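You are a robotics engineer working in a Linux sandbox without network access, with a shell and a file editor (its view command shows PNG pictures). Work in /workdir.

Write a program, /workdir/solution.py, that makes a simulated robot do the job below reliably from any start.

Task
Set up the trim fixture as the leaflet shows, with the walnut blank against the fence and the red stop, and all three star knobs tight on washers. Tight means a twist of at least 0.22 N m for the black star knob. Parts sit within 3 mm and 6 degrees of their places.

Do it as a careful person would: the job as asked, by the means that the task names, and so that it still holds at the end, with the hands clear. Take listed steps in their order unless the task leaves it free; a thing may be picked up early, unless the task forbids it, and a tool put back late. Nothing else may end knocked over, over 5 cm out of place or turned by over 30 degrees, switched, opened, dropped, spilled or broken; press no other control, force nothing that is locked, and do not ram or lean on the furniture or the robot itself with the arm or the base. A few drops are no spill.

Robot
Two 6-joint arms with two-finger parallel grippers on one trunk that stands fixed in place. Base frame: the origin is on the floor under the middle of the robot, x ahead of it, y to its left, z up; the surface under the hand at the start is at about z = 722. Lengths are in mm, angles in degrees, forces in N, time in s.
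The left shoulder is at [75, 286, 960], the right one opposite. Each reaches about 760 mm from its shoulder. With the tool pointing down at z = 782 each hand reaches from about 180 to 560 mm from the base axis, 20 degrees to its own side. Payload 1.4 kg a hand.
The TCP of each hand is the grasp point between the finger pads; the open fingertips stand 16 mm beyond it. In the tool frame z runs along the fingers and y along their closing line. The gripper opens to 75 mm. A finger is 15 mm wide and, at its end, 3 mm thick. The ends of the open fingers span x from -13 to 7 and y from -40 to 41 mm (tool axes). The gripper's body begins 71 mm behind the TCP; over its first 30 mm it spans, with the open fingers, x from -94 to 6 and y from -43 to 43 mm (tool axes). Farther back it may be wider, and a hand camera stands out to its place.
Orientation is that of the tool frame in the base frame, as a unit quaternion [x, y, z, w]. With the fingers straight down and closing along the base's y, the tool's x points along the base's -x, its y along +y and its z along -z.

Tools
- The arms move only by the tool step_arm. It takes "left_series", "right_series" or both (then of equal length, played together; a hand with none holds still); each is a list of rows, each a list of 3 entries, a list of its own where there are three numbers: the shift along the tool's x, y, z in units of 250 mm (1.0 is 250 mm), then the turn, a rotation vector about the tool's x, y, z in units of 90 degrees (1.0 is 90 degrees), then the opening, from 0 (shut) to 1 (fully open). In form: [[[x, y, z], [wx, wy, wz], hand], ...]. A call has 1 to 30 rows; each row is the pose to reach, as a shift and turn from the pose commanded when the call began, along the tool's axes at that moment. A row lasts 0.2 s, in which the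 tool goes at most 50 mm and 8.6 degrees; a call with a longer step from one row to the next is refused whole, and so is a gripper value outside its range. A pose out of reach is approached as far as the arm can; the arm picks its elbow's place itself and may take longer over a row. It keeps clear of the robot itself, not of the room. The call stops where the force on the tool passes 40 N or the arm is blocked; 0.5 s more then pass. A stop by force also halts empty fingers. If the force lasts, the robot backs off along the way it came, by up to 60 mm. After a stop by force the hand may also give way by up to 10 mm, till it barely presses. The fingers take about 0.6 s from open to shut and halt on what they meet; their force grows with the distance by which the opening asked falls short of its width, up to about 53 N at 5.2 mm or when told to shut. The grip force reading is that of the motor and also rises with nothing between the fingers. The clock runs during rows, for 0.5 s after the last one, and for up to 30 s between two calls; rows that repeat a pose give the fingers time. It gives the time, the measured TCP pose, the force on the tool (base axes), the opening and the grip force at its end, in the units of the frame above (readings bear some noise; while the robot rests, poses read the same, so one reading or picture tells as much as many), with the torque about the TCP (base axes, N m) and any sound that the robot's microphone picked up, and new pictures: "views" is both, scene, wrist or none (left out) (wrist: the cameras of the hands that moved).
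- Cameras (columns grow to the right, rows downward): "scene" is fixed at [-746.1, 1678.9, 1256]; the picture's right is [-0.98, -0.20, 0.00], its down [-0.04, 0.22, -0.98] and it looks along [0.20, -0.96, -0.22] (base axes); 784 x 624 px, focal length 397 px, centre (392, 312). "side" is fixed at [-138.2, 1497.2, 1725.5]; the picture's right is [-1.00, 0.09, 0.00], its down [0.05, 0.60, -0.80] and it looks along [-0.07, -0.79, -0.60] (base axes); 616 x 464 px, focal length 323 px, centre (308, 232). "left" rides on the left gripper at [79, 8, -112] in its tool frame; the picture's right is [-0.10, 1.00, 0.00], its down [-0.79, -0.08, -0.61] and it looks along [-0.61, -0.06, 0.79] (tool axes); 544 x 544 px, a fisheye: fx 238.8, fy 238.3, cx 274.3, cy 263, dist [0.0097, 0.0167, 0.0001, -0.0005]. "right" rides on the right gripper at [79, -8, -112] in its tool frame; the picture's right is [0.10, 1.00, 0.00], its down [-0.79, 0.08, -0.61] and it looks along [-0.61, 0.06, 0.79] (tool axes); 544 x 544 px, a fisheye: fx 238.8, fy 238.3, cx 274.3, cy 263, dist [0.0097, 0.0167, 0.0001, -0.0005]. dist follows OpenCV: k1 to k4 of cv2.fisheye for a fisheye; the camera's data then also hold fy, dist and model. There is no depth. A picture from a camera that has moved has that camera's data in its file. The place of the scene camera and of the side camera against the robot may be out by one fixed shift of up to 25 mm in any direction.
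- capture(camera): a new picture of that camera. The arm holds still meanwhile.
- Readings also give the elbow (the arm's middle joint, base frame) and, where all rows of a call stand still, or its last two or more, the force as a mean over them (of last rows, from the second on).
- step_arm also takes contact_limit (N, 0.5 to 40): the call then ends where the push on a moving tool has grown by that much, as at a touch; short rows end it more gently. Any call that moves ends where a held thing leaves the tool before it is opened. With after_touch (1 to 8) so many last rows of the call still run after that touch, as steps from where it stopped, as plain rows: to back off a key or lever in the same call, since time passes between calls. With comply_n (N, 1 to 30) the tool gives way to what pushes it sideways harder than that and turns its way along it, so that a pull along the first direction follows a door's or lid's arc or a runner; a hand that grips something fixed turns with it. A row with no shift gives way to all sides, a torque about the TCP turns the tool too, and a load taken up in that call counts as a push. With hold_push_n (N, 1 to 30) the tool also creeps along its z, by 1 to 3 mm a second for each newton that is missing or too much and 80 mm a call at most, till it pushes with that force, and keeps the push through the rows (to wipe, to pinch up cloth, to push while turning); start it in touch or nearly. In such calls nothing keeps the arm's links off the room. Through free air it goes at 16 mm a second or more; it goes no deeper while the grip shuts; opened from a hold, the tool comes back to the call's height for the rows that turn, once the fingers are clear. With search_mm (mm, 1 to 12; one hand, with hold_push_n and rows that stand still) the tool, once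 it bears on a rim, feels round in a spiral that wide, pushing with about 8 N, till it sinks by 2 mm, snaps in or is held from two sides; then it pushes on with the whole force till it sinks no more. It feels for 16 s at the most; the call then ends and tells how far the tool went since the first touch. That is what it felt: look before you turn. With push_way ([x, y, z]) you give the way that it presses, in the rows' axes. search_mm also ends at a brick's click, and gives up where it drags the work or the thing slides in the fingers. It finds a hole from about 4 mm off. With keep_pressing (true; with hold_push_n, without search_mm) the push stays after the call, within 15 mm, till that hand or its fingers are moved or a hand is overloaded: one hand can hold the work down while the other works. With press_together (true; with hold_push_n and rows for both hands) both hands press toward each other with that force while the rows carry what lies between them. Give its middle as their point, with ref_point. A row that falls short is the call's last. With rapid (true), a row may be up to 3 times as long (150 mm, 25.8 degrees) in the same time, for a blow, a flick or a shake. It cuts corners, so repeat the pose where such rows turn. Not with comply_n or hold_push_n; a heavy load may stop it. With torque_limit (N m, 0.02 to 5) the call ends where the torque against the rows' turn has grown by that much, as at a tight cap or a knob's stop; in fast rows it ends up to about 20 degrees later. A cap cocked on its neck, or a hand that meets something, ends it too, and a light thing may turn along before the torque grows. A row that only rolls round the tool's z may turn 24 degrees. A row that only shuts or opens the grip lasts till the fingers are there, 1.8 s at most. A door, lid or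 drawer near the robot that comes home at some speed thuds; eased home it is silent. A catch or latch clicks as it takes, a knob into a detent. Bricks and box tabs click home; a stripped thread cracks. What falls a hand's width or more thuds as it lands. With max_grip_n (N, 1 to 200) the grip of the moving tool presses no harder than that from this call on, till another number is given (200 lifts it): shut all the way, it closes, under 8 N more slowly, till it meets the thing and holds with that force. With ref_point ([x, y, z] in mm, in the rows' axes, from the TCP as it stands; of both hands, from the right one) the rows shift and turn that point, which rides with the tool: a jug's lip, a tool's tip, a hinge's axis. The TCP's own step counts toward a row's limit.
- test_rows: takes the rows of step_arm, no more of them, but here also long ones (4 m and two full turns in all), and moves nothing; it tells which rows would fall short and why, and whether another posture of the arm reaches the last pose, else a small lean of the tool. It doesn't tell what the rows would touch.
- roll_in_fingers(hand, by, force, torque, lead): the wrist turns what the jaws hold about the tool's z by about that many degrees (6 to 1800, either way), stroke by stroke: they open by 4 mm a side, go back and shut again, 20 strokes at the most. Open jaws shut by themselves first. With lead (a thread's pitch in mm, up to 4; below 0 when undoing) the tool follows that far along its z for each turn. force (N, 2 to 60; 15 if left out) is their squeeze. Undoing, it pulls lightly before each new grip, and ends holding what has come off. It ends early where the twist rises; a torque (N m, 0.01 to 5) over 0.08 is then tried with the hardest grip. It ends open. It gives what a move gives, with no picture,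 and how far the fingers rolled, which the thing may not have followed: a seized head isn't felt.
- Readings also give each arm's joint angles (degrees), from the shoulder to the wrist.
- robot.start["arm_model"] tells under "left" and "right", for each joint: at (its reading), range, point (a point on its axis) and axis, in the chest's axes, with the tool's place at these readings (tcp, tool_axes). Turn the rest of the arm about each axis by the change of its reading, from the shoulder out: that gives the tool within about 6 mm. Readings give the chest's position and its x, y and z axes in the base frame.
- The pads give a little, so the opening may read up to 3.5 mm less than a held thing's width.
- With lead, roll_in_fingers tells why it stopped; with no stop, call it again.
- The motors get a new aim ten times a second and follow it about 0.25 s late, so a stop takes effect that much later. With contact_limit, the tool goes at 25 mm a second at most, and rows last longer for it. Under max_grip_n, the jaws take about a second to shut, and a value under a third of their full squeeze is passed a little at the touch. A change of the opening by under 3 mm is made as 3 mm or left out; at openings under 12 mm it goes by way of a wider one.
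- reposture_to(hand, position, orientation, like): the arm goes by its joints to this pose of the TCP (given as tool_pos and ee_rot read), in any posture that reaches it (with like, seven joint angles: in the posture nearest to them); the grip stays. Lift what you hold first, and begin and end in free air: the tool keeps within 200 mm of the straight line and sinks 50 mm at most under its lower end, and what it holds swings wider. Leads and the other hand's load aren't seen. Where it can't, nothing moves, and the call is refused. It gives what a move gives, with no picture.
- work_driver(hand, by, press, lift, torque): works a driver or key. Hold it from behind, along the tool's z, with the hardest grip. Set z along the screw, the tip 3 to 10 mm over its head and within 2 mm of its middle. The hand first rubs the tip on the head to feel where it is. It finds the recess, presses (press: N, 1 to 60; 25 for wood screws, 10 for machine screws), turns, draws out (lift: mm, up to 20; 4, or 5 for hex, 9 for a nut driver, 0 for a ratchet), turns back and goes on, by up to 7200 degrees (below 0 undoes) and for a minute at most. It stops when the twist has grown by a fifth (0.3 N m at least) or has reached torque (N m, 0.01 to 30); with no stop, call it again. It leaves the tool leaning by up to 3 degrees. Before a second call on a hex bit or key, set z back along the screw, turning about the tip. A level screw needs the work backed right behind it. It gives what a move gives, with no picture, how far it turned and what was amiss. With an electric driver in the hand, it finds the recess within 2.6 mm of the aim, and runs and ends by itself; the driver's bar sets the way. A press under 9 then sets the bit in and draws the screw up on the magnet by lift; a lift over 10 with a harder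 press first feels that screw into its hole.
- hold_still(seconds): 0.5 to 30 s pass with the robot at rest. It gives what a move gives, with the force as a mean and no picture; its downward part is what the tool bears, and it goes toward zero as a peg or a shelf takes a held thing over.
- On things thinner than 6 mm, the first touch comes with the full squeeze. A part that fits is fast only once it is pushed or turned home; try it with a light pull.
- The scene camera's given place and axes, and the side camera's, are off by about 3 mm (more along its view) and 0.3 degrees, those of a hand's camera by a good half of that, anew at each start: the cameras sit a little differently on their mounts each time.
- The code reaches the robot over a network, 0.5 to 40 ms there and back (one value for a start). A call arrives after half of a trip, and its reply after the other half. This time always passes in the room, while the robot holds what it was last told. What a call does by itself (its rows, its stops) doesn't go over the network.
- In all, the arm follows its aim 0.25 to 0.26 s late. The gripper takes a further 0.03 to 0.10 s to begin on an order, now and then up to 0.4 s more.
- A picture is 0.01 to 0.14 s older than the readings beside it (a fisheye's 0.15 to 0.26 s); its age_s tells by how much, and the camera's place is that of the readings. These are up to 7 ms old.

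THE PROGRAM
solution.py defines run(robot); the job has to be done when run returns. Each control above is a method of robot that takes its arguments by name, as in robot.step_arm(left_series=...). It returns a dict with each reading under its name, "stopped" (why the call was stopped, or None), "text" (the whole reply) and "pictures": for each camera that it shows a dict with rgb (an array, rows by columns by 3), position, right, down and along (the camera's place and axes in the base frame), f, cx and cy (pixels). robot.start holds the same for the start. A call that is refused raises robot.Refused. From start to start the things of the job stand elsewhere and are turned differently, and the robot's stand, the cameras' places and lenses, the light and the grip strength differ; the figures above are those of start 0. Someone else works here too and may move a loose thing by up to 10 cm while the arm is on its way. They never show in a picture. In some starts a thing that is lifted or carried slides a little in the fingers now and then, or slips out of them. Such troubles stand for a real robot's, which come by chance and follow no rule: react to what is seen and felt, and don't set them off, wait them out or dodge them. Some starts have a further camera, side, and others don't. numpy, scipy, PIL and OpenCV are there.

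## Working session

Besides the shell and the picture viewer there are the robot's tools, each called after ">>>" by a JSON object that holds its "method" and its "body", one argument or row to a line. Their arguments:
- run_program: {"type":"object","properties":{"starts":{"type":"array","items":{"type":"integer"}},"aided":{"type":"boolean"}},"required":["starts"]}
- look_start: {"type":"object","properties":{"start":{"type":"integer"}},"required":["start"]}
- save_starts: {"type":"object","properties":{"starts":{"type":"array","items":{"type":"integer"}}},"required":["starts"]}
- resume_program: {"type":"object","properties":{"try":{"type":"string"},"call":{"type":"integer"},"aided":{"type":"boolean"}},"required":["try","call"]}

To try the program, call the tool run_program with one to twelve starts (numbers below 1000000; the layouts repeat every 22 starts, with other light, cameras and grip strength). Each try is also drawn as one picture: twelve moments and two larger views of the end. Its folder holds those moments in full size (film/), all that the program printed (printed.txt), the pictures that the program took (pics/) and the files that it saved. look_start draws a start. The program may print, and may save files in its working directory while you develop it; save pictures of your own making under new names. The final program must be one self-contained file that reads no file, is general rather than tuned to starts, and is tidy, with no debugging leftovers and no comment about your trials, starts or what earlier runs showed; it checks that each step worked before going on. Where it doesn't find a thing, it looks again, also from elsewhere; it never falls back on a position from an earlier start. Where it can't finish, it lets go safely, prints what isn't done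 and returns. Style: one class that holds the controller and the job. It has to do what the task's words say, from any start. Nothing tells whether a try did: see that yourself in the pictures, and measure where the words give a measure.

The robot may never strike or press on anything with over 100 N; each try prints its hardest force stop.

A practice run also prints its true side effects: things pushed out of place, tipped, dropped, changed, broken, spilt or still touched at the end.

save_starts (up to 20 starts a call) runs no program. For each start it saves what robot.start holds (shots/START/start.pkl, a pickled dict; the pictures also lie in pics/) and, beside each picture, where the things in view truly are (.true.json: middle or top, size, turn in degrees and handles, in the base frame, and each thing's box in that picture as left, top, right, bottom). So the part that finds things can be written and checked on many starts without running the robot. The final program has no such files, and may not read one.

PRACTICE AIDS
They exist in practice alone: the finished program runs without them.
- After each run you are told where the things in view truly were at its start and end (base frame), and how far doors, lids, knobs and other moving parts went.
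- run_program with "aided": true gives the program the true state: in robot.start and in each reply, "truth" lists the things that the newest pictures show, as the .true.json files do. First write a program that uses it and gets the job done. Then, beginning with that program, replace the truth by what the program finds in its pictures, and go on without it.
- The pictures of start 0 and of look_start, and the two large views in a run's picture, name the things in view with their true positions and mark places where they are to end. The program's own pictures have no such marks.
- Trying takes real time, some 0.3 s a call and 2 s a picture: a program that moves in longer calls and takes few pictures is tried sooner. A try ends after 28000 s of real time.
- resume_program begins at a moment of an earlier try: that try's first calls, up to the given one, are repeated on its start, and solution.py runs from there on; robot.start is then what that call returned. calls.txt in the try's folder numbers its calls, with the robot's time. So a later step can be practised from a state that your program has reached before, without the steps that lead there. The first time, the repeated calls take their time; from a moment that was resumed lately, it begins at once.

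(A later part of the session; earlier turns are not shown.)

```bash
cd /workdir && cat src/50_plan.py src/60_handle.py src/62_parts.py
```

```text
    # Planning

    def relief(self, margin, without=()):
        """A map of the heights on the table, a cell to the millimetre, with everything made wider."""
        ground = np.zeros(2 * RELIEF_MIDDLE, np.float32)
        things = [thing for thing in self.fixed + self.parts if all(thing is not other for other in without)]
        pieces = [carry(thing.pose, piece.corners) for thing in things for piece in thing.shape.pieces]
        for piece in sorted(pieces, key=lambda corners: corners[:, 2].max()):
            outline = cv2.convexHull(np.round(piece[:, :2] + RELIEF_MIDDLE)[:, ::-1].astype(np.int32))
            cv2.fillConvexPoly(ground, outline, float(piece[:, 2].max()))
        behind = ground[RELIEF_MIDDLE[0] + LEAFLET_FOOT:, RELIEF_MIDDLE[1] - 220:RELIEF_MIDDLE[1] + 220]
        np.maximum(behind, np.arange(len(behind))[:, None] * 1.45 + 3, out=behind)
        return cv2.dilate(ground, cv2.getStructuringElement(cv2.MORPH_ELLIPSE, (2 * margin + 1,) * 2))

    @staticmethod
    def height_at(ground, points):
        cells = np.clip(np.round(points[..., :2]).astype(int) + RELIEF_MIDDLE, 0, 2 * RELIEF_MIDDLE - 1)
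        return ground[cells[..., 0], cells[..., 1]]

    def clearance(self, ground, poses, points):
        points = carry(poses, points)
        return (points[..., 2] - self.height_at(ground, points)).min(-1)

    @staticmethod
    def fill(corners, spacing):
        """Points about this far apart between all pairs of corners, and the corners themselves."""
        share = np.linspace(0, 1, 2 + int(np.ptp(corners, axis=0).max() / spacing))[:, None, None, None]
        points = (corners[:, None] * share + corners * (1 - share)).reshape(-1, 3)
        return np.vstack([corners, points[np.unique(points // spacing, axis=0, return_index=True)[1]]])

    def hand_points(self, opening):
        key = int(opening)
        if key not in self.hand_clouds:
            fingers = self.finger_pieces(key)
            self.hand_clouds[key] = np.vstack(
                [self.fill(piece, 6 if piece[:, 2].max() > 0 else 14) for piece in fingers]
                + [self.fill(extruded(*prism), 20) for prism in (HAND[0], CAMERA_BODY)] + [extruded(*HAND[2])])
        return self.hand_clouds[key]

    def body(self, part):
        """Points all over a part, in its own frame."""
        return np.vstack([self.fill(piece.corners[::1 + len(piece.corners) // 12], 10) for piece in part.shape.pieces])

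    def held_points(self, arm):
        if not arm.held:
            return np.zeros((0, 3))
        return carry(np.linalg.inv(self.tool(arm)) @ arm.held.pose, self.body(arm.held))

    @staticmethod
    def grips(kind):
        """Ways to hold a part: the tool's pose in the part's frame, the width, and a cost for each."""
        poses, widths, costs = [], [], []
        for yaw, width, point, cost in GRIPS[kind]:
            for x, z, pad_cost in PADS[kind]:
                for side in (0, 180):
                    pitch = np.arange(-180, 180, 5.0)[:, None]
                    rotation = turn((yaw + side) * Z) @ turn(-pitch * Y) @ DOWN
                    poses.append(frame(point - rotation @ (x, 0, z), rotation))
                    widths.append(np.full(len(pitch), width))
                    costs.append(np.full(len(pitch), cost + pad_cost))
        return Record(poses=np.concatenate(poses), widths=np.concatenate(widths), costs=np.concatenate(costs))

    def reach_cost(self, arm, tools, openings, grounds, care=0.3):
        """How awkward each of these tool poses is; infinite where it can't be taken."""
        cost = np.full(len(tools), np.inf)
        wrist = carry(np.linalg.inv(self.stand(arm)) @ tools, (-44, 0, -165)) - arm.points[0]
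        open_to = ((np.abs(tools[:, 2, 1]) < 0.55) & (tools[:, 2, 2] < -0.55) & (np.hypot(*wrist.T[:2]) < 570)
                   & (tools[:, 0, 0] * wrist[:, 0] + tools[:, 1, 0] * wrist[:, 1] < 0.65 * np.hypot(*wrist.T[:2])))
        for opening in np.unique(openings[open_to]):
            chosen = np.flatnonzero(open_to & (openings == opening))
            tight, wide = (self.clearance(ground, tools[chosen], self.hand_points(opening)) for ground in grounds)
            cost[chosen] = np.where(tight > -1, np.clip(2 - tight, 0, 3) / 3 + np.clip(2 - wide, 0, 4) / 4, np.inf)
        chosen = np.flatnonzero(np.isfinite(cost))
        if len(chosen):
            joints, room = self.inverse(arm, tools[chosen])
            lean = np.degrees(np.arccos(-tools[chosen, 2, 2].clip(-1, 1)))
            cost[chosen] += (np.where(room > 2.5, np.clip(14 - room, 0, 14) ** 2 / 70, np.inf) + (lean / 35) ** 2
                             + (joints[:, 5] / 130) ** 2 + np.abs(tools[chosen, 2, 1]) * 6
                             + care * (np.clip(64 - joints[:, 2], 0, None) / 12) ** 2)
        return cost

    def station(self, poses, grips, grounds, extra=0.0, room=JAW_ROOM, care=0.3, sweep=0):
        """A place for a part, in its equal poses, with what each grip of each arm costs there.

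        With a sweep, the hand has to go on through so many of the poses before that one.
        """
        tools = poses[:, None] @ grips.poses
        openings = np.broadcast_to(np.minimum(75, grips.widths + 2 * room), tools.shape[:2]).ravel()
        costs = np.array([self.reach_cost(arm, tools.reshape(-1, 4, 4), openings, grounds, care)
                          .reshape(tools.shape[:2]) + extra for arm in self.arms])
        costs = (costs + np.max([np.roll(costs, step, 1) for step in range(sweep + 1)], 0)) / 2
        return Record(poses=poses, choice=costs.argmin(1), cost=costs.min(1))

    def free_spots(self, part, ground):
        """Clear, level places in front of the board, one between the arms and one before each."""
        bases = [self.base(arm) for arm in self.arms]
        grid = np.stack(np.meshgrid(np.arange(-280, -190, 10), np.arange(-450, 451, 10)), -1).reshape(-1, 2)
        ring = np.vstack([circle(radius) for radius in np.linspace(4, min(part.shape.radius + 22, 45), 6)])
        grid = grid[self.height_at(ground, grid[:, None] + ring).max(1) < 1]
        wishes = [bases[0] * share + bases[1] * (1 - share) + (280, 0, 0) for share in (0.5, 0.2, 0.8)]
        return [grid[np.linalg.norm(grid - wish[:2], axis=1).argmin()] for wish in wishes]

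    def plan(self, part, goal, resting_places=(), direct=True):
        """The first carry of the cheapest way to the goal, by way of resting places if need be."""
        kind, grips = part.kind, self.grips(part.kind)
        grounds = [self.relief(margin, [part]) for margin in (2, 6)]
        equals = frame(rotation=EQUAL_TURNS[kind])
        spins = frame(rotation=turn(np.arange(0, 360, 15)[:, None] * Z))
        finals = goal @ (spins if kind in ROUND else equals)
        low_view = -(finals[:, None] @ grips.poses)[..., 2, :3] @ unit(np.array([79, 0, -120]))
        squint = np.where(low_view < -0.24, np.clip(low_view + 0.75, 0, 1) ** 2 * 25, np.inf)
        if kind == 'knob':
            squint = squint + np.where(grips.widths > 37, np.inf, 0)
        stations = [self.station(part.pose @ equals, grips, grounds),
                    self.station(finals, grips, grounds, squint, 3, 1, 4 * (kind == 'knob'))]
        route = self.cheapest(stations, grips, direct)
        if route.cost > 2 * CARRY_COST + 3:
            upright = part.pose[2, 2] > 0.9 or kind in ('pin', 'washer')
            stations += [self.station(pose @ spins, grips, grounds, squint / 2, 4, 0.6) for pose in resting_places]
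            for spot in self.free_spots(part, grounds[0]):
                for rest in RESTS[kind][:1 if upright else None]:
                    pose = frame((*spot, 0)) @ rest
                    if kind in ROUND and abs(rest[2, 2]) > 0.99:
                        variants = [pose @ spins]
                    else:
                        variants = frame(pose[:3, 3], spins[::2, :3, :3] @ pose[:3, :3])[:, None] @ equals
                    for poses in variants:
                        if self.clearance(grounds[1], poses[0], self.body(part)) > -1:
                            stations.append(self.station(poses, grips, grounds, RELAY_COST.get(kind, 0)))
            route = self.cheapest(stations, grips, direct)
        if not np.isfinite(route.cost):
            return None
        start, end = stations[0], stations[route.station]
        return Record(arm=self.arms[route.arm], station=route.station, width=grips.widths[route.grip],
                      cost=route.cost, grip=grips.poses[route.grip],
                      strain=start.cost[route.arm, route.grip] + grips.costs[route.grip],
                      start=start.poses[start.choice[route.arm, route.grip]],
                      end=end.poses[end.choice[route.arm, route.grip]])

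    @staticmethod
    def cheapest(stations, grips, direct):
        """The first step from station 0 on the cheapest chain of carries to station 1."""
        costs = np.array([station.cost for station in stations])
        steps = np.array([(costs + cost + grips.costs).min((1, 2)) for cost in costs]) + CARRY_COST
        if not direct:
            steps[0, 1] = np.inf
        to_go = np.where(np.arange(len(stations)) == 1, 0, np.inf)
        for _ in range(4):
            to_go = np.minimum(to_go, (steps + to_go).min(1))
        station = 1 + np.argmin((steps[0] + to_go)[1:])
        first = costs[0] + costs[station] + grips.costs
        arm, grip = np.unravel_index(first.argmin(), first.shape)
        return Record(cost=to_go[0], station=station, arm=arm, grip=grip)

    def viewpoint(self, arm, point, distance, lean=20, swing=0):
        """Joint angles from which the camera sees a point clear of the fingers, leaning about so."""
        away = point - self.base(arm)
        leans, swings, stretches = (grid.ravel() for grid in np.meshgrid(
            np.arange(-10, 61, 10), np.arange(-60, 61, 15), (1, 1.25, 1.6, 2.2)))
        bearing = np.degrees(np.arctan2(away[1], away[0]))
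        rotations = turn((bearing + swings)[:, None] * Z) @ turn(-leans[:, None] * Y) @ DOWN
        sight = arm.mount[:3, 3] + (distance * stretches)[:, None] * unit(np.array([-0.15, 0, 1]))
        tools = frame(point - (rotations @ sight[..., None])[..., 0], rotations)
        joints, room = self.inverse(arm, tools)
        points = np.vstack([self.hand_points(arm.opening), self.held_points(arm)])
        possible = (room > 8) & (self.clearance(self.relief(12, [arm.held]), tools, points) > 20)
        cost = ((leans - lean) / 20) ** 2 + ((swings - swing) / 25) ** 2 + (stretches - 1) * 8
        return joints[np.where(possible, cost, np.inf).argmin()] if possible.any() else None

    # Handling

    def park(self, arm):
        """Takes an arm up to its own side, out of the other's way."""
        pose = frame(arm.points[0] * (1, 1, 0) + (260, 130 * arm.side, TABLE_HEIGHT + 250), DOWN)
        goal = self.inverse(arm, self.stand(arm) @ pose)[0]
        if np.abs(goal - arm.joints).max() > 6:
            self.travel(arm, goal)

    def use(self, arm):
        for other in self.arms:
            if other is not arm:
                self.park(other)

    def look_at(self, arm, point, distance=190, lean=20, swing=0):
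        joints = self.viewpoint(arm, np.asarray(point, float), distance, lean, swing)
        if joints is None:
            return None
        self.use(arm)
        self.travel(arm, joints)
        return self.look(arm)

    def go_over(self, arm, tool, height):
        """Travels to a place above a tool pose, or as near to that as the arm reaches."""
        self.use(arm)
        joints = self.inverse(arm, tool)[0]
        above = self.line(arm, raised(tool, height), tool, joints)[-1]
        state = self.state(arm, above)
        above[1] += (tool[2, 3] + height - state.pose[2, 3]) / state.jacobian[2, 1]
        self.travel(arm, above)

    def rise(self, arm, height, speed=15):
        goal = raised(self.tool(arm), height)
        path = self.line(arm, goal)
        state = self.state(arm, path[-1])
        last = path[-1] + np.eye(6)[1] * (goal[2, 3] - state.pose[2, 3]) / state.jacobian[2, 1]
        self.follow(arm, ([*path, last], speed))

    @staticmethod
    def pose_doubt(part, shift, height, tilt, spin):
        """The covariance of a part's pose; a round part's turn about its own axis can't be seen."""
        doubt = spread(shift, shift, height, tilt, tilt, spin)
        if part.kind in ('pin', 'washer'):
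            across = np.eye(3) - 0.999 * np.outer(part.pose[:3, 2], part.pose[:3, 2])
            doubt[3:, 3:] = across @ doubt[3:, 3:] @ across
        return doubt

    def pick(self, part, move):
        arm, grip = move.arm, move.grip
        part.pose = move.start
        arm.opening = min(75.0, move.width + 2 * JAW_ROOM)
        self.go_over(arm, part.pose @ grip, 45)
        self.confirm(part, self.look(arm))
        tool = part.pose @ grip
        self.reach_down(arm, tool)
        self.grip(arm, 0)
        self.note('gripped', arm.width, between(self.tool(arm), tool))
        if not -4 < arm.width - move.width < 3:
            raise Mishap(f'the jaws missed the {part.kind}')
        view = self.look(arm)
        arm.origin = part.pose
        self.centre_in_jaws(arm, part, grip)
        self.refine(part, [view], self.pose_doubt(part, 1.0, 0.3, 0.5, 1))
        arm.held, arm.held_width = part, arm.width
        arm.grasp = arm.first_grasp = np.linalg.inv(self.camera(arm)) @ part.pose
        self.rise(arm, 45)

    def confirm(self, part, view):
        """Makes sure that a part still lies where it was seen; each further try at it asks for less."""
        likeness = self.likeness(part, [view], self.refine(part, [view], self.pose_doubt(part, 1.5, 0.3, 0.3, 2)))
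        self.note('hover', part.kind, likeness)
        part.tries += 1
        if likeness < LEAST_LIKENESS[part.kind] * max(0.45, 0.85 ** part.tries):
            raise Mishap(f'the {part.kind} is no longer where it was')

    def centre_in_jaws(self, arm, part, grip):
        """Moves a part's pose as shutting jaws move the part: to their middle and square to them."""
        tool, planned = self.tool(arm), part.pose @ grip
        if part.kind not in ('pin', 'washer'):
            twist = np.degrees(np.arcsin(np.cross(planned[:3, 1], tool[:3, 1])[2]))
            planned = nudge(planned, (0, 0, 0, 0, 0, twist))
        level = unit(tool[:3, 1] * (1, 1, 0))
        planned[:3, 3] += level * ((tool[:3, 3] - planned[:3, 3]) @ tool[:3, 1])
        part.pose = planned @ np.linalg.inv(grip)

    def see_held(self, arm):
        """Looks at the held part again, since it may have slid in the fingers."""
        part = arm.held
        if arm.width < arm.held_width - 5:
            raise Mishap(f'the {part.kind} slipped out of the fingers')
        view = self.look(arm)
        fits = []
        for shift, tilt in ((0.8, 1), (4, 5)):
            part.pose = self.camera(arm) @ arm.first_grasp
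            axes = np.kron(np.eye(2), self.tool(arm)[:3, :3])
            doubt = axes @ spread(shift, 0.6, shift, 0.5, tilt, 0.5 + 4 * (part.kind == 'knob')) @ axes.T
            fit = self.refine(part, [view], doubt)
            fits.append((fit.merit if fit else 0, part.pose))
        slid = fits[1][0] > 1.3 * fits[0][0] + 1.5
        part.pose = fits[int(slid)][1]
        arm.grasp = np.linalg.inv(self.camera(arm)) @ part.pose
        if slid:
            self.note('SLID')
            arm.first_grasp = arm.grasp

    def tool_for(self, arm, pose):
        """The tool's pose that brings the held part to this one."""
        return pose @ np.linalg.inv(arm.held.pose) @ self.tool(arm)

    def let_go(self, arm, room=3):
        arm.held = None
        self.grip(arm, arm.width + 2 * room + 2)

    def line_up(self, arm, entry):
        """Steers the held part, picture by picture, to where the shoulder alone lowers it into its entry."""
        part = arm.held
        spin = FITS[part.kind][2]
        mouth = -Z * np.sign(entry[2, 2]) * np.abs(part.shape.corners[:, 2]).max()

        def miss():
            state, point, target = self.state(arm), carry(part.pose, mouth), carry(entry, mouth)
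            fall = np.cross(state.axes[1], point - state.points[1])
            height = point[2] - target[2]
            wanted = height if 2 < height < 7 else 4.5
            return np.r_[target + fall / fall[2] * wanted - point, between(part.pose, entry)[3:]], point, height

        def within(error, slack):
            return (max(np.hypot(*error[:2]), abs(error[5]) * spin, np.hypot(*error[3:5]) / 3) < slack
                    and abs(error[2]) < 0.1)

        for attempt in range(8):
            self.see_held(arm)
            self.note('line', attempt, *miss()[::2])
            if within(miss()[0], 0.45 + 0.06 * attempt):
                break
            for _ in range(4):
                self.pulse(arm, *miss()[:2], spin, 0.25)
                if within(miss()[0], 0.4):
                    break
        return miss()[2]

    def lower(self, arm, gap, goal):
        """Lowers the tool softly: over the gap by the shoulder alone, which never strays, then straight."""
        start, shoulder = arm.joints, np.eye(6)[1]
        step = shoulder * gap / -self.state(arm).jacobian[2, 1]
        rows = [start + shoulder * FRICTION + step * share for share in (0, 0.3, 0.6, 0.85, 1, 1)]
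        end = self.inverse(arm, goal, start)[0]
        rows += self.rows_along(arm, [start + step, end], 4)
        self.play(arm, rows + [rows[-1]] * 2 + [end])

    def enter(self, arm, seat):
        """Brings the held part onto its pins or studs or into its hole, as far as the hand is to take it."""
        part = arm.held
        lift, release, _ = FITS[part.kind]
        entry = raised(seat, lift)
        self.approach(arm, entry)
        if self.inverse(arm, self.tool_for(arm, raised(seat, release)))[1] < 0:
            raise Mishap(f'the {part.kind} sits too badly in the fingers')
        for attempt in range(9):
            shift = turn(attempt * 137 * Z) @ X * 0.9 * max(0, attempt - 1) ** 0.5
            height = self.line_up(arm, frame(shift) @ entry)
            self.lower(arm, height + 2.5, self.tool_for(arm, raised(entry, max(-9, release - lift - 1))))
            if part.pose[2, 3] < entry[2, 3] - 3:
                self.sink(arm, raised(seat, release))
            self.see_held(arm)
            self.note('entered', between(entry, part.pose), arm.force)
            if part.pose[2, 3] < entry[2, 3] - min(8, lift - release - 2):
                return
            if part.shape.radius < 50:
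                self.learn_height(arm, entry[2, 3] - 0.4)
            self.rise(arm, entry[2, 3] + 5.5 - part.pose[2, 3], 4)
        raise Mishap(f'the {part.kind} would not go on')

    def approach(self, arm, pose):
        self.go_over(arm, self.tool_for(arm, pose), 22)
        self.see_held(arm)
        self.slide(arm, self.tool_for(arm, raised(pose, 6)))

    def learn_height(self, arm, height):
        """A touch tells how high a small part is, and so how far along the line of sight it sits."""
        part, camera = arm.held, self.camera(arm)
        sight = unit(part.pose[:3, 3] - camera[:3, 3])
        miss = height - part.pose[2, 3]
        part.pose = frame(sight * np.clip((miss - np.clip(miss, -0.5, 0.5)) / min(sight[2], -0.4), -6, 6)) @ part.pose
        arm.grasp = arm.first_grasp = np.linalg.inv(camera) @ part.pose

    def sink(self, arm, goal):
        """Takes the held part straight down to a pose, a little at a time, as long as it follows."""
        part = arm.held
        for _ in range(6):
            left = part.pose[2, 3] - goal[2, 3]
            if left < 1.5:
                break
            self.slide(arm, self.tool_for(arm, raised(goal, max(0, left - 10))), 4)
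            self.note('sunk', between(goal, part.pose), arm.force)
            if part.pose[2, 3] - goal[2, 3] > left - 1:
                break

    def put_down(self, arm, pose):
        part = arm.held
        self.approach(arm, pose)
        self.settle(arm, self.tool_for(arm, raised(pose, 6)), 1.5, 3)
        self.lower(arm, part.pose[2, 3] - pose[2, 3], self.tool_for(arm, raised(pose, -3)))
        self.see_held(arm)
        self.note('put', between(pose, part.pose), arm.force)
        self.let_go(arm)
        part.pose = frame((*part.pose[:2, 3], pose[2, 3]), turn(between(pose, part.pose)[5] * Z) @ pose[:3, :3])
        self.rise(arm, 45)

    def set_aside(self, arm, pose):
        """Leaves the held part in a resting place, which for a pin may be a hole."""
        holes = [hole for hole in HOLDERS['pin'] if np.linalg.norm((hole - pose)[:3, 3]) < 8]
        if arm.held.kind == 'pin' and holes:
            upright = turn(np.degrees(np.cross(pose[:3, 2], Z)) * np.sign(pose[2, 2])) @ pose[:3, :3]
            self.enter(arm, frame(holes[0][:3, 3], upright))
            self.let_go(arm)
            self.rise(arm, 45)
        else:
            self.put_down(arm, pose)

    def reach_down(self, arm, tool, accuracy=1.2):
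        self.settle(arm, raised(tool, self.tool(arm)[2, 3] - tool[2, 3]), 2, 6)
        self.slide(arm, raised(tool, 1))
        self.settle(arm, tool, accuracy, accuracy)

    def note(self, *words):
        pass
```

```bash
cd /workdir && cat src/63_press.py src/65_knob.py src/70_job.py src/90_run.py; cat build.py; cat dev/e6.py
```

```text
    # Pressing and dragging

    def easiest(self, paths, opening, costs=0.0, without=(), spare=0):
        """The arm and the one of these paths of tool poses that go together best, if any do."""
        grounds = [self.relief(margin + spare // 2, without) + spare for margin in (2, 6)]
        worst = np.zeros((2, len(paths)))
        for arm, cost in zip(self.arms, worst):
            for tools in np.swapaxes(paths, 0, 1):
                left = np.isfinite(cost)
                cost[left] = np.maximum(cost[left], self.reach_cost(arm, tools[left], np.full(left.sum(), opening), grounds))
        arm, path = np.unravel_index((worst + costs).argmin(), worst.shape)
        cost = (worst + costs)[arm, path]
        return Record(arm=self.arms[arm], path=paths[path], cost=cost) if np.isfinite(cost) else None

    def push_to_stop(self, blank):
        """Nudges the blank by its free end, with the side of the shut fingers, until it meets the stop."""
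        stop = next(part for part in self.parts if part.kind == 'stop')
        face = stop.pose[:3, 0] * np.sign(stop.pose[1, 0])
        meeting = stop.pose[1, 3] + (22 - (blank.pose - stop.pose)[0, 3] * face[0]) / face[1]
        tail = blank.pose[:3, 3] + 110 * blank.pose[:3, 0] * np.sign(blank.pose[1, 0])
        goal = min(meeting, SEATS['blank'][0][1, 3] - 110) + 220
        rotations = turn(-np.arange(0, 46, 5)[:, None] * Y) @ DOWN
        tips = np.array([(tail[0] - 2, y, PLATE_TOP + 10) for y in (tail[1] + 11, goal)])
        way = self.easiest(frame(tips - 16 * rotations[:, None, :, 2], rotations[:, None]), 0, without=[blank])
        if not way:
            raise Mishap('neither hand can push the blank')
        arm = way.arm
        arm.opening = 0.0
        self.go_over(arm, way.path[0], 35)
        self.refine(blank, [self.look(arm)], self.pose_doubt(blank, 1.5, 0.3, 0.3, 1))
        self.reach_down(arm, way.path[0], 1.5)
        if tail[1] > goal + 3:
            self.slide(arm, frame(8 * Y) @ way.path[1], 4)
        aim = tips[1] + 4.7 * Y
        for _ in range(6):
            for _ in range(8):
                tip = carry(self.tool(arm), 16 * Z)
                if tip[1] < aim[1] + 0.3:
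                    break
                self.pulse(arm, np.r_[0, max(-2, aim[1] - tip[1]), np.zeros(4)], tip, 0.1, 0.3, 0.1)
            blank.pose = frame(min(0, tip[1] - 3.5 - tail[1]) * Y) @ blank.pose
            self.pulse(arm, np.r_[0, 5.5, np.zeros(4)], tip, 0.1, 0.3, 0.1)
            self.refine(blank, [self.look(arm)], self.pose_doubt(blank, 1.5, 0.3, 0.3, 1))
            tail = blank.pose[:3, 3] + 110 * blank.pose[:3, 0] * np.sign(blank.pose[1, 0])
            self.note('pushed', tip, aim[1], tail, goal)
            if tail[1] < goal + 0.4:
                break
            aim[1] = tip[1] - np.clip(tail[1] - goal, 0.6, 2)
        self.rise(arm, 45)

    def squeeze_to_fence(self, blank):
        """Shuts the jaws lightly over both fence and blank, which slides the blank up to the fence."""
        grips = self.grips('fence')
        across = min(PIN_HOLES[0][0] - 6, blank.pose[0, 3] + 25)
        middle = frame((across, blank.pose[1, 3], PLATE_TOP + 16), turn(90 * Z))
        way = self.easiest(middle @ grips.poses[:, None], 75, grips.costs)
        if not way:
            raise Mishap('neither hand can span the fence and the blank')
        arm = way.arm
        arm.opening = 75.0
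        self.go_over(arm, way.path[0], 40)
        self.look(arm)
        self.reach_down(arm, way.path[0], 2)
        self.grip(arm, 0, 12)
        self.note('squeezed', arm.width)
        self.let_go(arm)
        self.rise(arm, 45)
        return arm

    def way_to_press(self, part, shift, spot_costs):
        """How a hand best sets the tip of its shut fingers on a part's top and moves it by a shift."""
        up = np.eye(3)[np.abs(part.pose[2, :3]).argmax()]
        up = up * np.sign(part.pose[2, :3] @ up)
        spots = np.array([point for _, _, point, _ in GRIPS[part.kind]]) * (1 - np.abs(up))
        spots = carry(part.pose, spots + up * (part.shape.corners @ up).max())
        spots -= unit(shift) * 7 * (part.kind in ('stop', 'featherboard'))
        yaws, leans, rolls = (grid.reshape(-1, 1) for grid in np.meshgrid(
            np.arange(-60, 61, 20), np.arange(0, 56, 5), np.arange(-60, 61, 30)))
        rotations = turn(yaws * Z) @ turn(-leans * Y) @ turn(rolls * Z) @ DOWN
        end, left, right, _, thickness = FINGER[0]
        corners = carry(frame(rotation=rotations), extruded(oblong(left, right, -thickness, thickness), end, end))
        lowest = corners[..., 2:] < corners[..., 2:].min(1, keepdims=True) + 0.01
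        tips = (corners * lowest).sum(1) / lowest.sum(1)
        steps = np.linspace(0, 1, 2 + int(np.linalg.norm(shift) / 12))[:, None] * shift
        paths = frame((spots[:, None] - tips)[:, :, None] + steps, rotations[:, None]).reshape(-1, len(steps), 4, 4)
        return self.easiest(paths, 0, np.repeat(spot_costs(spots), len(rotations)), [part], 7 * shift.any())

    def press(self, part, way, force=8):
        """Bears on a part with the fingertips along a path, by aiming the soft joints so far beyond it."""
        arm, start, end = way.arm, way.path[0], way.path[-1]
        arm.opening = 0.0
        self.go_over(arm, start, 30)
        self.confirm(part, self.look(arm))
        self.reach_down(arm, raised(start, 1), 2)
        push = force * (0.4 * unit((end - start)[:3, 3]) - Z)
        first = self.inverse(arm, start, arm.joints)[0]
        rows = np.array([first] * 4 + self.rows_along(arm, [first, *self.line(arm, end, start)], 4))
        states = self.state(arm, rows)
        lead = self.torques(states, carry(states.pose, (0, 0, 16)), push) / STIFFNESS
        rows += lead * np.minimum(1, np.arange(1, len(rows) + 1) / 4)[:, None]
        self.play(arm, [*rows, rows[-1], rows[-1]])
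        self.note('pressed', between(end, self.tool(arm)), arm.force)
        self.play(arm, [arm.joints] * 2)
        self.rise(arm, 45)
        part.pose = frame((end - start)[:3, 3]) @ part.pose

    def way_to_drag(self, part):
        """How to draw a part that lies too awkwardly for the jaws to a better place close by."""
        grips, equals = self.grips(part.kind), frame(rotation=EQUAL_TURNS[part.kind])
        ground, *grounds = (self.relief(margin, [part]) for margin in (0, 2, 6))
        body = self.body(part)
        body = carry(part.pose, body - 1.5 * np.sign(body))
        level = self.height_at(ground, body).max()
        bases = np.array([self.base(arm)[:2] for arm in self.arms])
        choices = []
        for direction in circle(1, count=16):
            shifts = np.arange(5, 111, 5)[:, None] * np.r_[direction, 0]
            blocked = self.height_at(ground, body + shifts[:, None]).max(1) > level + 2
            for shift in shifts[:max(0, np.argmax(np.r_[blocked, True]) - 1)][:2:-6]:
                pose = frame(shift) @ part.pose
                before, after = (np.linalg.norm(bases - at[:2, 3], axis=1).min() for at in (part.pose, pose))
                if after < max(before - 8, 450):
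                    cost = (self.station(pose @ equals, grips, grounds).cost + grips.costs).min()
                    step_down = self.height_at(ground, pose[:3, 3]) < level - 2
                    choices.append((min(cost, 12) + max(after, 450) / 30 + 3 * step_down, shift))

        def awkwardness(spots):
            overhang = self.height_at(ground, spots) < level - 2
            return 2 * overhang + (np.linalg.norm((spots - part.pose[:3, 3])[:, :2], axis=1) / 45) ** 2

        ways = (self.way_to_press(part, shift, awkwardness) for _, shift in sorted(choices, key=lambda pair: pair[0]))
        return next(filter(None, ways), None)

    # Knobs

    @staticmethod
    def swung(pose, axis, angles):
        """A pose turned about the upright line through a point."""
        return frame(axis, turn(np.asarray(angles, float)[..., None] * Z)) @ frame(-axis) @ pose

    def swing(self, arm, tool, axis, start, end, speed):
        poses = self.swung(tool, axis, np.linspace(start, end, 2 + int(abs(end - start) / 12))[1:])
        joints, room = self.inverse(arm, poses)
        self.follow(arm, (joints[room >= 0] if room.max() >= 0 else [arm.joints], speed))

    def start_thread(self, arm, seat):
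        """Gives the knob that has just dropped over its stud a first turn before the hand leaves it."""
        knob = arm.held
        tool = self.tool_for(arm, frame((*seat[:2, 3], knob.pose[2, 3] - 1), seat[:3, :3]))
        self.swing(arm, tool, seat[:3, 3], 0, -60, 30)
        self.let_go(arm, 8)
        knob.pose = raised(seat, FITS['knob'][1])

    def way_to_screw(self, knob):
        """The arm, the grip on the knob's flats and the widest swing with which it can be turned."""
        grips = self.grips('knob')
        tools = frame(knob.pose[:3, 3]) @ grips.poses
        usable = (grips.widths < 37) & (tools[:, 2, 2] < -0.75) & (tools[:, 1, 1] > 0)
        ways = []
        for sweep in (120, 60):
            angles = np.arange(-30, 151, 15)[:, None] - np.linspace(0, sweep, 5)
            paths = self.swung(tools[usable, None, None], knob.pose[:3, 3], angles).reshape(-1, 5, 4, 4)
            way = self.easiest(paths, 54, np.repeat(grips.costs[usable], len(angles)) + 3 * (sweep < 120), [knob])
            if way:
                way.sweep = sweep
                ways.append(way)
        if not ways:
            raise Mishap('neither hand can turn the knob')
        return min(ways, key=lambda way: way.cost)

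    def screw_down(self, knob, seat):
        """Turns a knob stroke by stroke, in small steps near its seat, until its twist shows it tight."""
        way = self.way_to_screw(knob)
        arm, axis = way.arm, seat[:3, 3]
        grip = frame(-knob.pose[2, 3] * Z) @ way.path[0]
        facing = np.degrees(np.arctan2(-grip[0, 1], grip[1, 1]))
        self.note('screw', arm.name, way.sweep, way.cost, facing, np.degrees(np.arccos(-grip[2, 2])))
        arm.opening = 54.0
        self.go_over(arm, way.path[0], 30)
        angle, unseen, stalled = None, np.inf, 0
        for _ in range(60):
            if unseen > 3 or knob.pose[2, 3] < seat[2, 3] + 1.6:
                expected = knob.pose[2, 3]
                self.see_knob(knob, seat, self.look(arm))
                stalled += unseen < 5 and knob.pose[2, 3] > expected + 0.8
                unseen = 0
            tool = raised(grip, knob.pose[2, 3])
            start = (np.degrees(np.arctan2(knob.pose[1, 0], knob.pose[0, 0])) - facing + 52) % 60 - 52
            if angle is None:
                self.reach_down(arm, self.swung(tool, axis, start), 1.5)
            else:
                self.swing(arm, tool, axis, angle, start, 50)
                self.settle(arm, self.swung(tool, axis, start), 2, 2)
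            self.grip(arm, 0, 18)
            if not 31 < arm.width < 42:
                raise Mishap('the jaws missed the knob')
            careful = stalled or knob.pose[2, 3] < seat[2, 3] + 1.1
            steps = np.linspace(start, -way.sweep, 2 + int((start + way.sweep) / (13 if careful else 125)))
            for before, angle in zip(steps, steps[1:]):
                self.swing(arm, tool, axis, before, angle, 40)
                twist = self.reply[arm.name + '_torque'][2]
                if twist > TIGHT:
                    break
            self.note('stroke', start, angle, knob.pose[2, 3], arm.width, twist, arm.force)
            self.grip(arm, 54)
            knob.pose = raised(self.swung(knob.pose, axis, angle - start), (angle - start) / 360 * PITCH)
            unseen += 1
            if twist > TIGHT and careful:
                self.rise(arm, 45)
                return arm
            if twist > TIGHT:
                unseen, stalled = np.inf, stalled + 1
            if stalled > 3:
                break
        raise Mishap('the knob does not come tight')

    def see_knob(self, knob, seat, view):
        """Measures how high a knob stands on its stud and how it is turned."""
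        start, fits = knob.pose, []
        for angle in (0, -20, 20):
            knob.pose = self.swung(start, seat[:3, 3], angle)
            fit = self.refine(knob, [view], self.pose_doubt(knob, 0.3, 1.2, 0.3, 6))
            fits.append((self.likeness(knob, [view], fit), knob.pose))
        likeness, pose = max(fits, key=lambda pair: pair[0])
        self.note('knob', likeness, between(start, pose))
        knob.pose = frame((*seat[:2, 3], pose[2, 3]), turn(np.degrees(np.arctan2(pose[1, 0], pose[0, 0])) * Z))

    # The job

    def survey(self):
        """Finds the board, lets both arms learn their errors from it, and finds the parts."""
        views = [self.new_view(arm, self.reply['pictures'][arm.name]) for arm in self.arms]
        board, _ = self.find_board(views)
        for arm in self.arms:
            arm.stand = np.linalg.inv(board)
            self.take_aim(arm, arm.joints)
        views = []
        for arm in self.arms:
            for x, y, distance, lean, swing in ((0, 100, 400, 30, 0), (0, 280, 300, 20, 25), (0, 280, 260, 30, -35),
                                                (40, 0, 260, 30, 20), (-40, 120, 230, 0, -45)):
                views.append(self.look_at(arm, (x, y * arm.side, BOARD_TOP), distance, lean, swing * arm.side))
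        views = [view for view in views if view and view.located]
        if any(sum(view.arm is arm for view in views) < 3 for arm in self.arms):
            raise Mishap('the board was not found')
        self.parts = []
        for kind, count in COUNTS.items():
            self.parts += self.find(kind, views, count)
        self.note('survey', [(part.kind[:2], round(part.likeness, 2)) for part in self.parts])

    def take(self, part, goal, resting_places=(), direct=True):
        """Picks a part up for its next carry, after drawing it within easy reach if need be."""
        for drags in range(5):
            move = self.plan(part, goal, resting_places, direct)
            self.note('PLAN', part.kind, *((move.arm.name, move.cost, move.strain, move.station) if move else ()))
            if move and move.strain < 5 + 2 * drags:
                break
            way = self.way_to_drag(part) if drags < 4 and part.kind not in ('pin', 'washer') else None
            if not way:
                break
            self.note('DRAG', way.arm.name, way.cost, way.path[0][:3, 3], way.path[-1][:3, 3], way.path[0][:3, 2])
            self.press(part, way)
            part = self.fetch(part.kind, part.pose)
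        if not move:
            part.tries += 1
            raise Mishap(f'neither hand can take the {part.kind}')
        self.pick(part, move)
        return move

    def make_handy(self, kind):
        """Brings a part to the front if the fence, once set, would keep the hands from it."""
        goal = raised(SEATS[kind][0], FITS[kind][1])
        part = self.fetch(kind, goal)
        self.fixed.append(self.new_thing('fence', SEATS['fence'][0]))
        move = self.plan(part, goal)
        self.fixed.pop()
        if not move or move.strain > 4:
            move = self.take(part, goal, direct=False)
            self.set_aside(move.arm, move.end)

    def fit(self, kind, seat):
        """Brings a part of this kind to its seat, by way of resting places if need be."""
        release = FITS[kind][1]
        goal = BESIDE_FENCE @ seat if kind == 'blank' else raised(seat, release)
        holes = [hole for hole in PIN_SEATS if kind == 'pin' and hole is not seat
                 and all(np.linalg.norm((part.pose - hole)[:2, 3]) > 20 for part in self.parts)]
        near = goal
        for _ in range(6):
            move = self.take(self.fetch(kind, near), goal, holes)
            arm, part, near, holes = move.arm, move.arm.held, move.end, ()
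            if move.station == 1:
                break
            self.set_aside(arm, move.end)
            part.tries = 0
        else:
            raise Mishap(f'the {kind} does not come within reach of its seat')
        seat = frame(seat[:3, 3], move.end[:3, :3])
        if kind == 'blank':
            self.put_down(arm, move.end)
            self.push_to_stop(part)
            arm = self.squeeze_to_fence(part)
        else:
            self.enter(arm, seat)
            if kind == 'knob':
                self.start_thread(arm, seat)
                seat = part.pose
            else:
                self.let_go(arm)
            self.rise(arm, 45)
        self.check_seat(part, seat, [self.look(arm)])
        part.placed = True
        return part

    def misfit(self, part, seat, views):
        """How far the pictures show a part off its seat, in mm or like degrees; infinite if it isn't there."""
        fits = []
        for height in np.arange(0, FITS[part.kind][0] + 1, 4):
            part.pose = raised(seat, height)
            slack = 2.5 if part.kind == 'blank' else 0.6
            fit = self.refine(part, views, self.pose_doubt(part, slack, 1.6, 1.5, 2 + 10 * (part.kind == 'knob')))
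            fits.append((self.likeness(part, views, fit) * (1 if height else 1.15), part.pose))
        likeness, part.pose = max(fits, key=lambda pair: pair[0])
        error = between(seat, part.pose)
        self.note('SEAT', part.kind, likeness, error)
        if likeness < LEAST_LIKENESS[part.kind]:
            return np.inf
        return max(np.linalg.norm(error[:3]), np.abs(error[3:5 if part.kind in ROUND else 6]).max() / 2)

    def check_seat(self, part, seat, views):
        """Makes sure that a part is home, and presses it down if it has stuck on the way."""
        if self.misfit(part, seat, views) < 2:
            return
        for force in (8, 16, None):
            misfit = self.misfit(part, seat, self.close_views(seat[:3, 3]))
            if misfit < 2.6:
                return
            stuck = misfit < np.inf and part.pose[2, 3] > seat[2, 3] + 1.5 and part.kind not in ROUND[1:]
            way = self.way_to_press(part, 0 * Z, lambda spots: -spots[:, 2]) if stuck and force else None
            if not way:
                break
            self.press(part, way, force)
        raise Mishap(f'the {part.kind} is not on its seat')

    def tighten(self, knob, seat):
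        arm = self.screw_down(knob, seat)
        self.check_seat(knob, frame(seat[:3, 3], knob.pose[:3, :3]), [self.look(arm)])

    def recover(self):
        """Puts back what a hand still holds after a mishap, and takes the hands up."""
        for arm in self.arms:
            if arm.held and arm.width > arm.held_width - 5:
                self.rise(arm, 35)
                self.set_aside(arm, arm.origin)
            if arm.held or arm.opening == 0:
                self.let_go(arm)
            if self.tool(arm)[2, 3] < 70:
                self.rise(arm, 45)

    def attempt(self, step, *arguments):
        """Does a step, and after a mishap does it again."""
        for _ in range(7):
            try:
                self.recover()
                return step(*arguments)
            except (Mishap, self.robot.Refused, ValueError) as mishap:
                print(f'Trying again, since {mishap}.')
                self.note('MISHAP', mishap)
        raise Mishap('it went wrong too often')

    def work(self):
        steps = [(kind, seat) for kind in SEATS for seat in SEATS[kind]]
        try:
            self.attempt(self.survey)
            self.attempt(self.make_handy, 'stop')
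            while steps:
                kind, seat = steps[0]
                self.mark('%d' % (12 - len(steps)))
                part = self.attempt(self.fit, kind, seat)
                if kind == 'knob':
                    self.attempt(self.tighten, part, seat)
                steps.pop(0)
            print('The trim fixture is set up.')
        except Mishap as mishap:
            print(f'Gave up, since {mishap}. Not done: {", ".join(kind for kind, _ in steps)}.')
        for arm in self.arms:
            try:
                self.attempt(self.park, arm)
            except Mishap:
                print(f'The {arm.name} hand could not be taken clear.')

    def mark(self, name):
        pass



def run(robot):
    TrimFixture(robot).work()
import glob,sys
s=''.join(open(f).read() for f in sorted(glob.glob('/workdir/src/*.py')))
open('/workdir/dev/sol.py','w').write(s)
if len(sys.argv)>1 and sys.argv[1]!='final':
    s+="\n\nimport sys as _sys; _sys.path.insert(0,'/workdir/dev')\n"+open('/workdir/dev/harness.py').read()+open('/workdir/dev/%s.py'%sys.argv[1]).read()
if len(sys.argv)>1: open('/workdir/solution.py','w').write(s)
compile(s,'solution.py','exec')
def run(robot):
    c=Dev(robot)
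    try: c.work()
    except Exception: c.note(traceback.format_exc()); print(traceback.format_exc()[-200:])
    c.note('END t=%.0f real=%.0f cpu=%.0f'%(c.reply['time'],time.time()-c.t0,time.process_time()))
```

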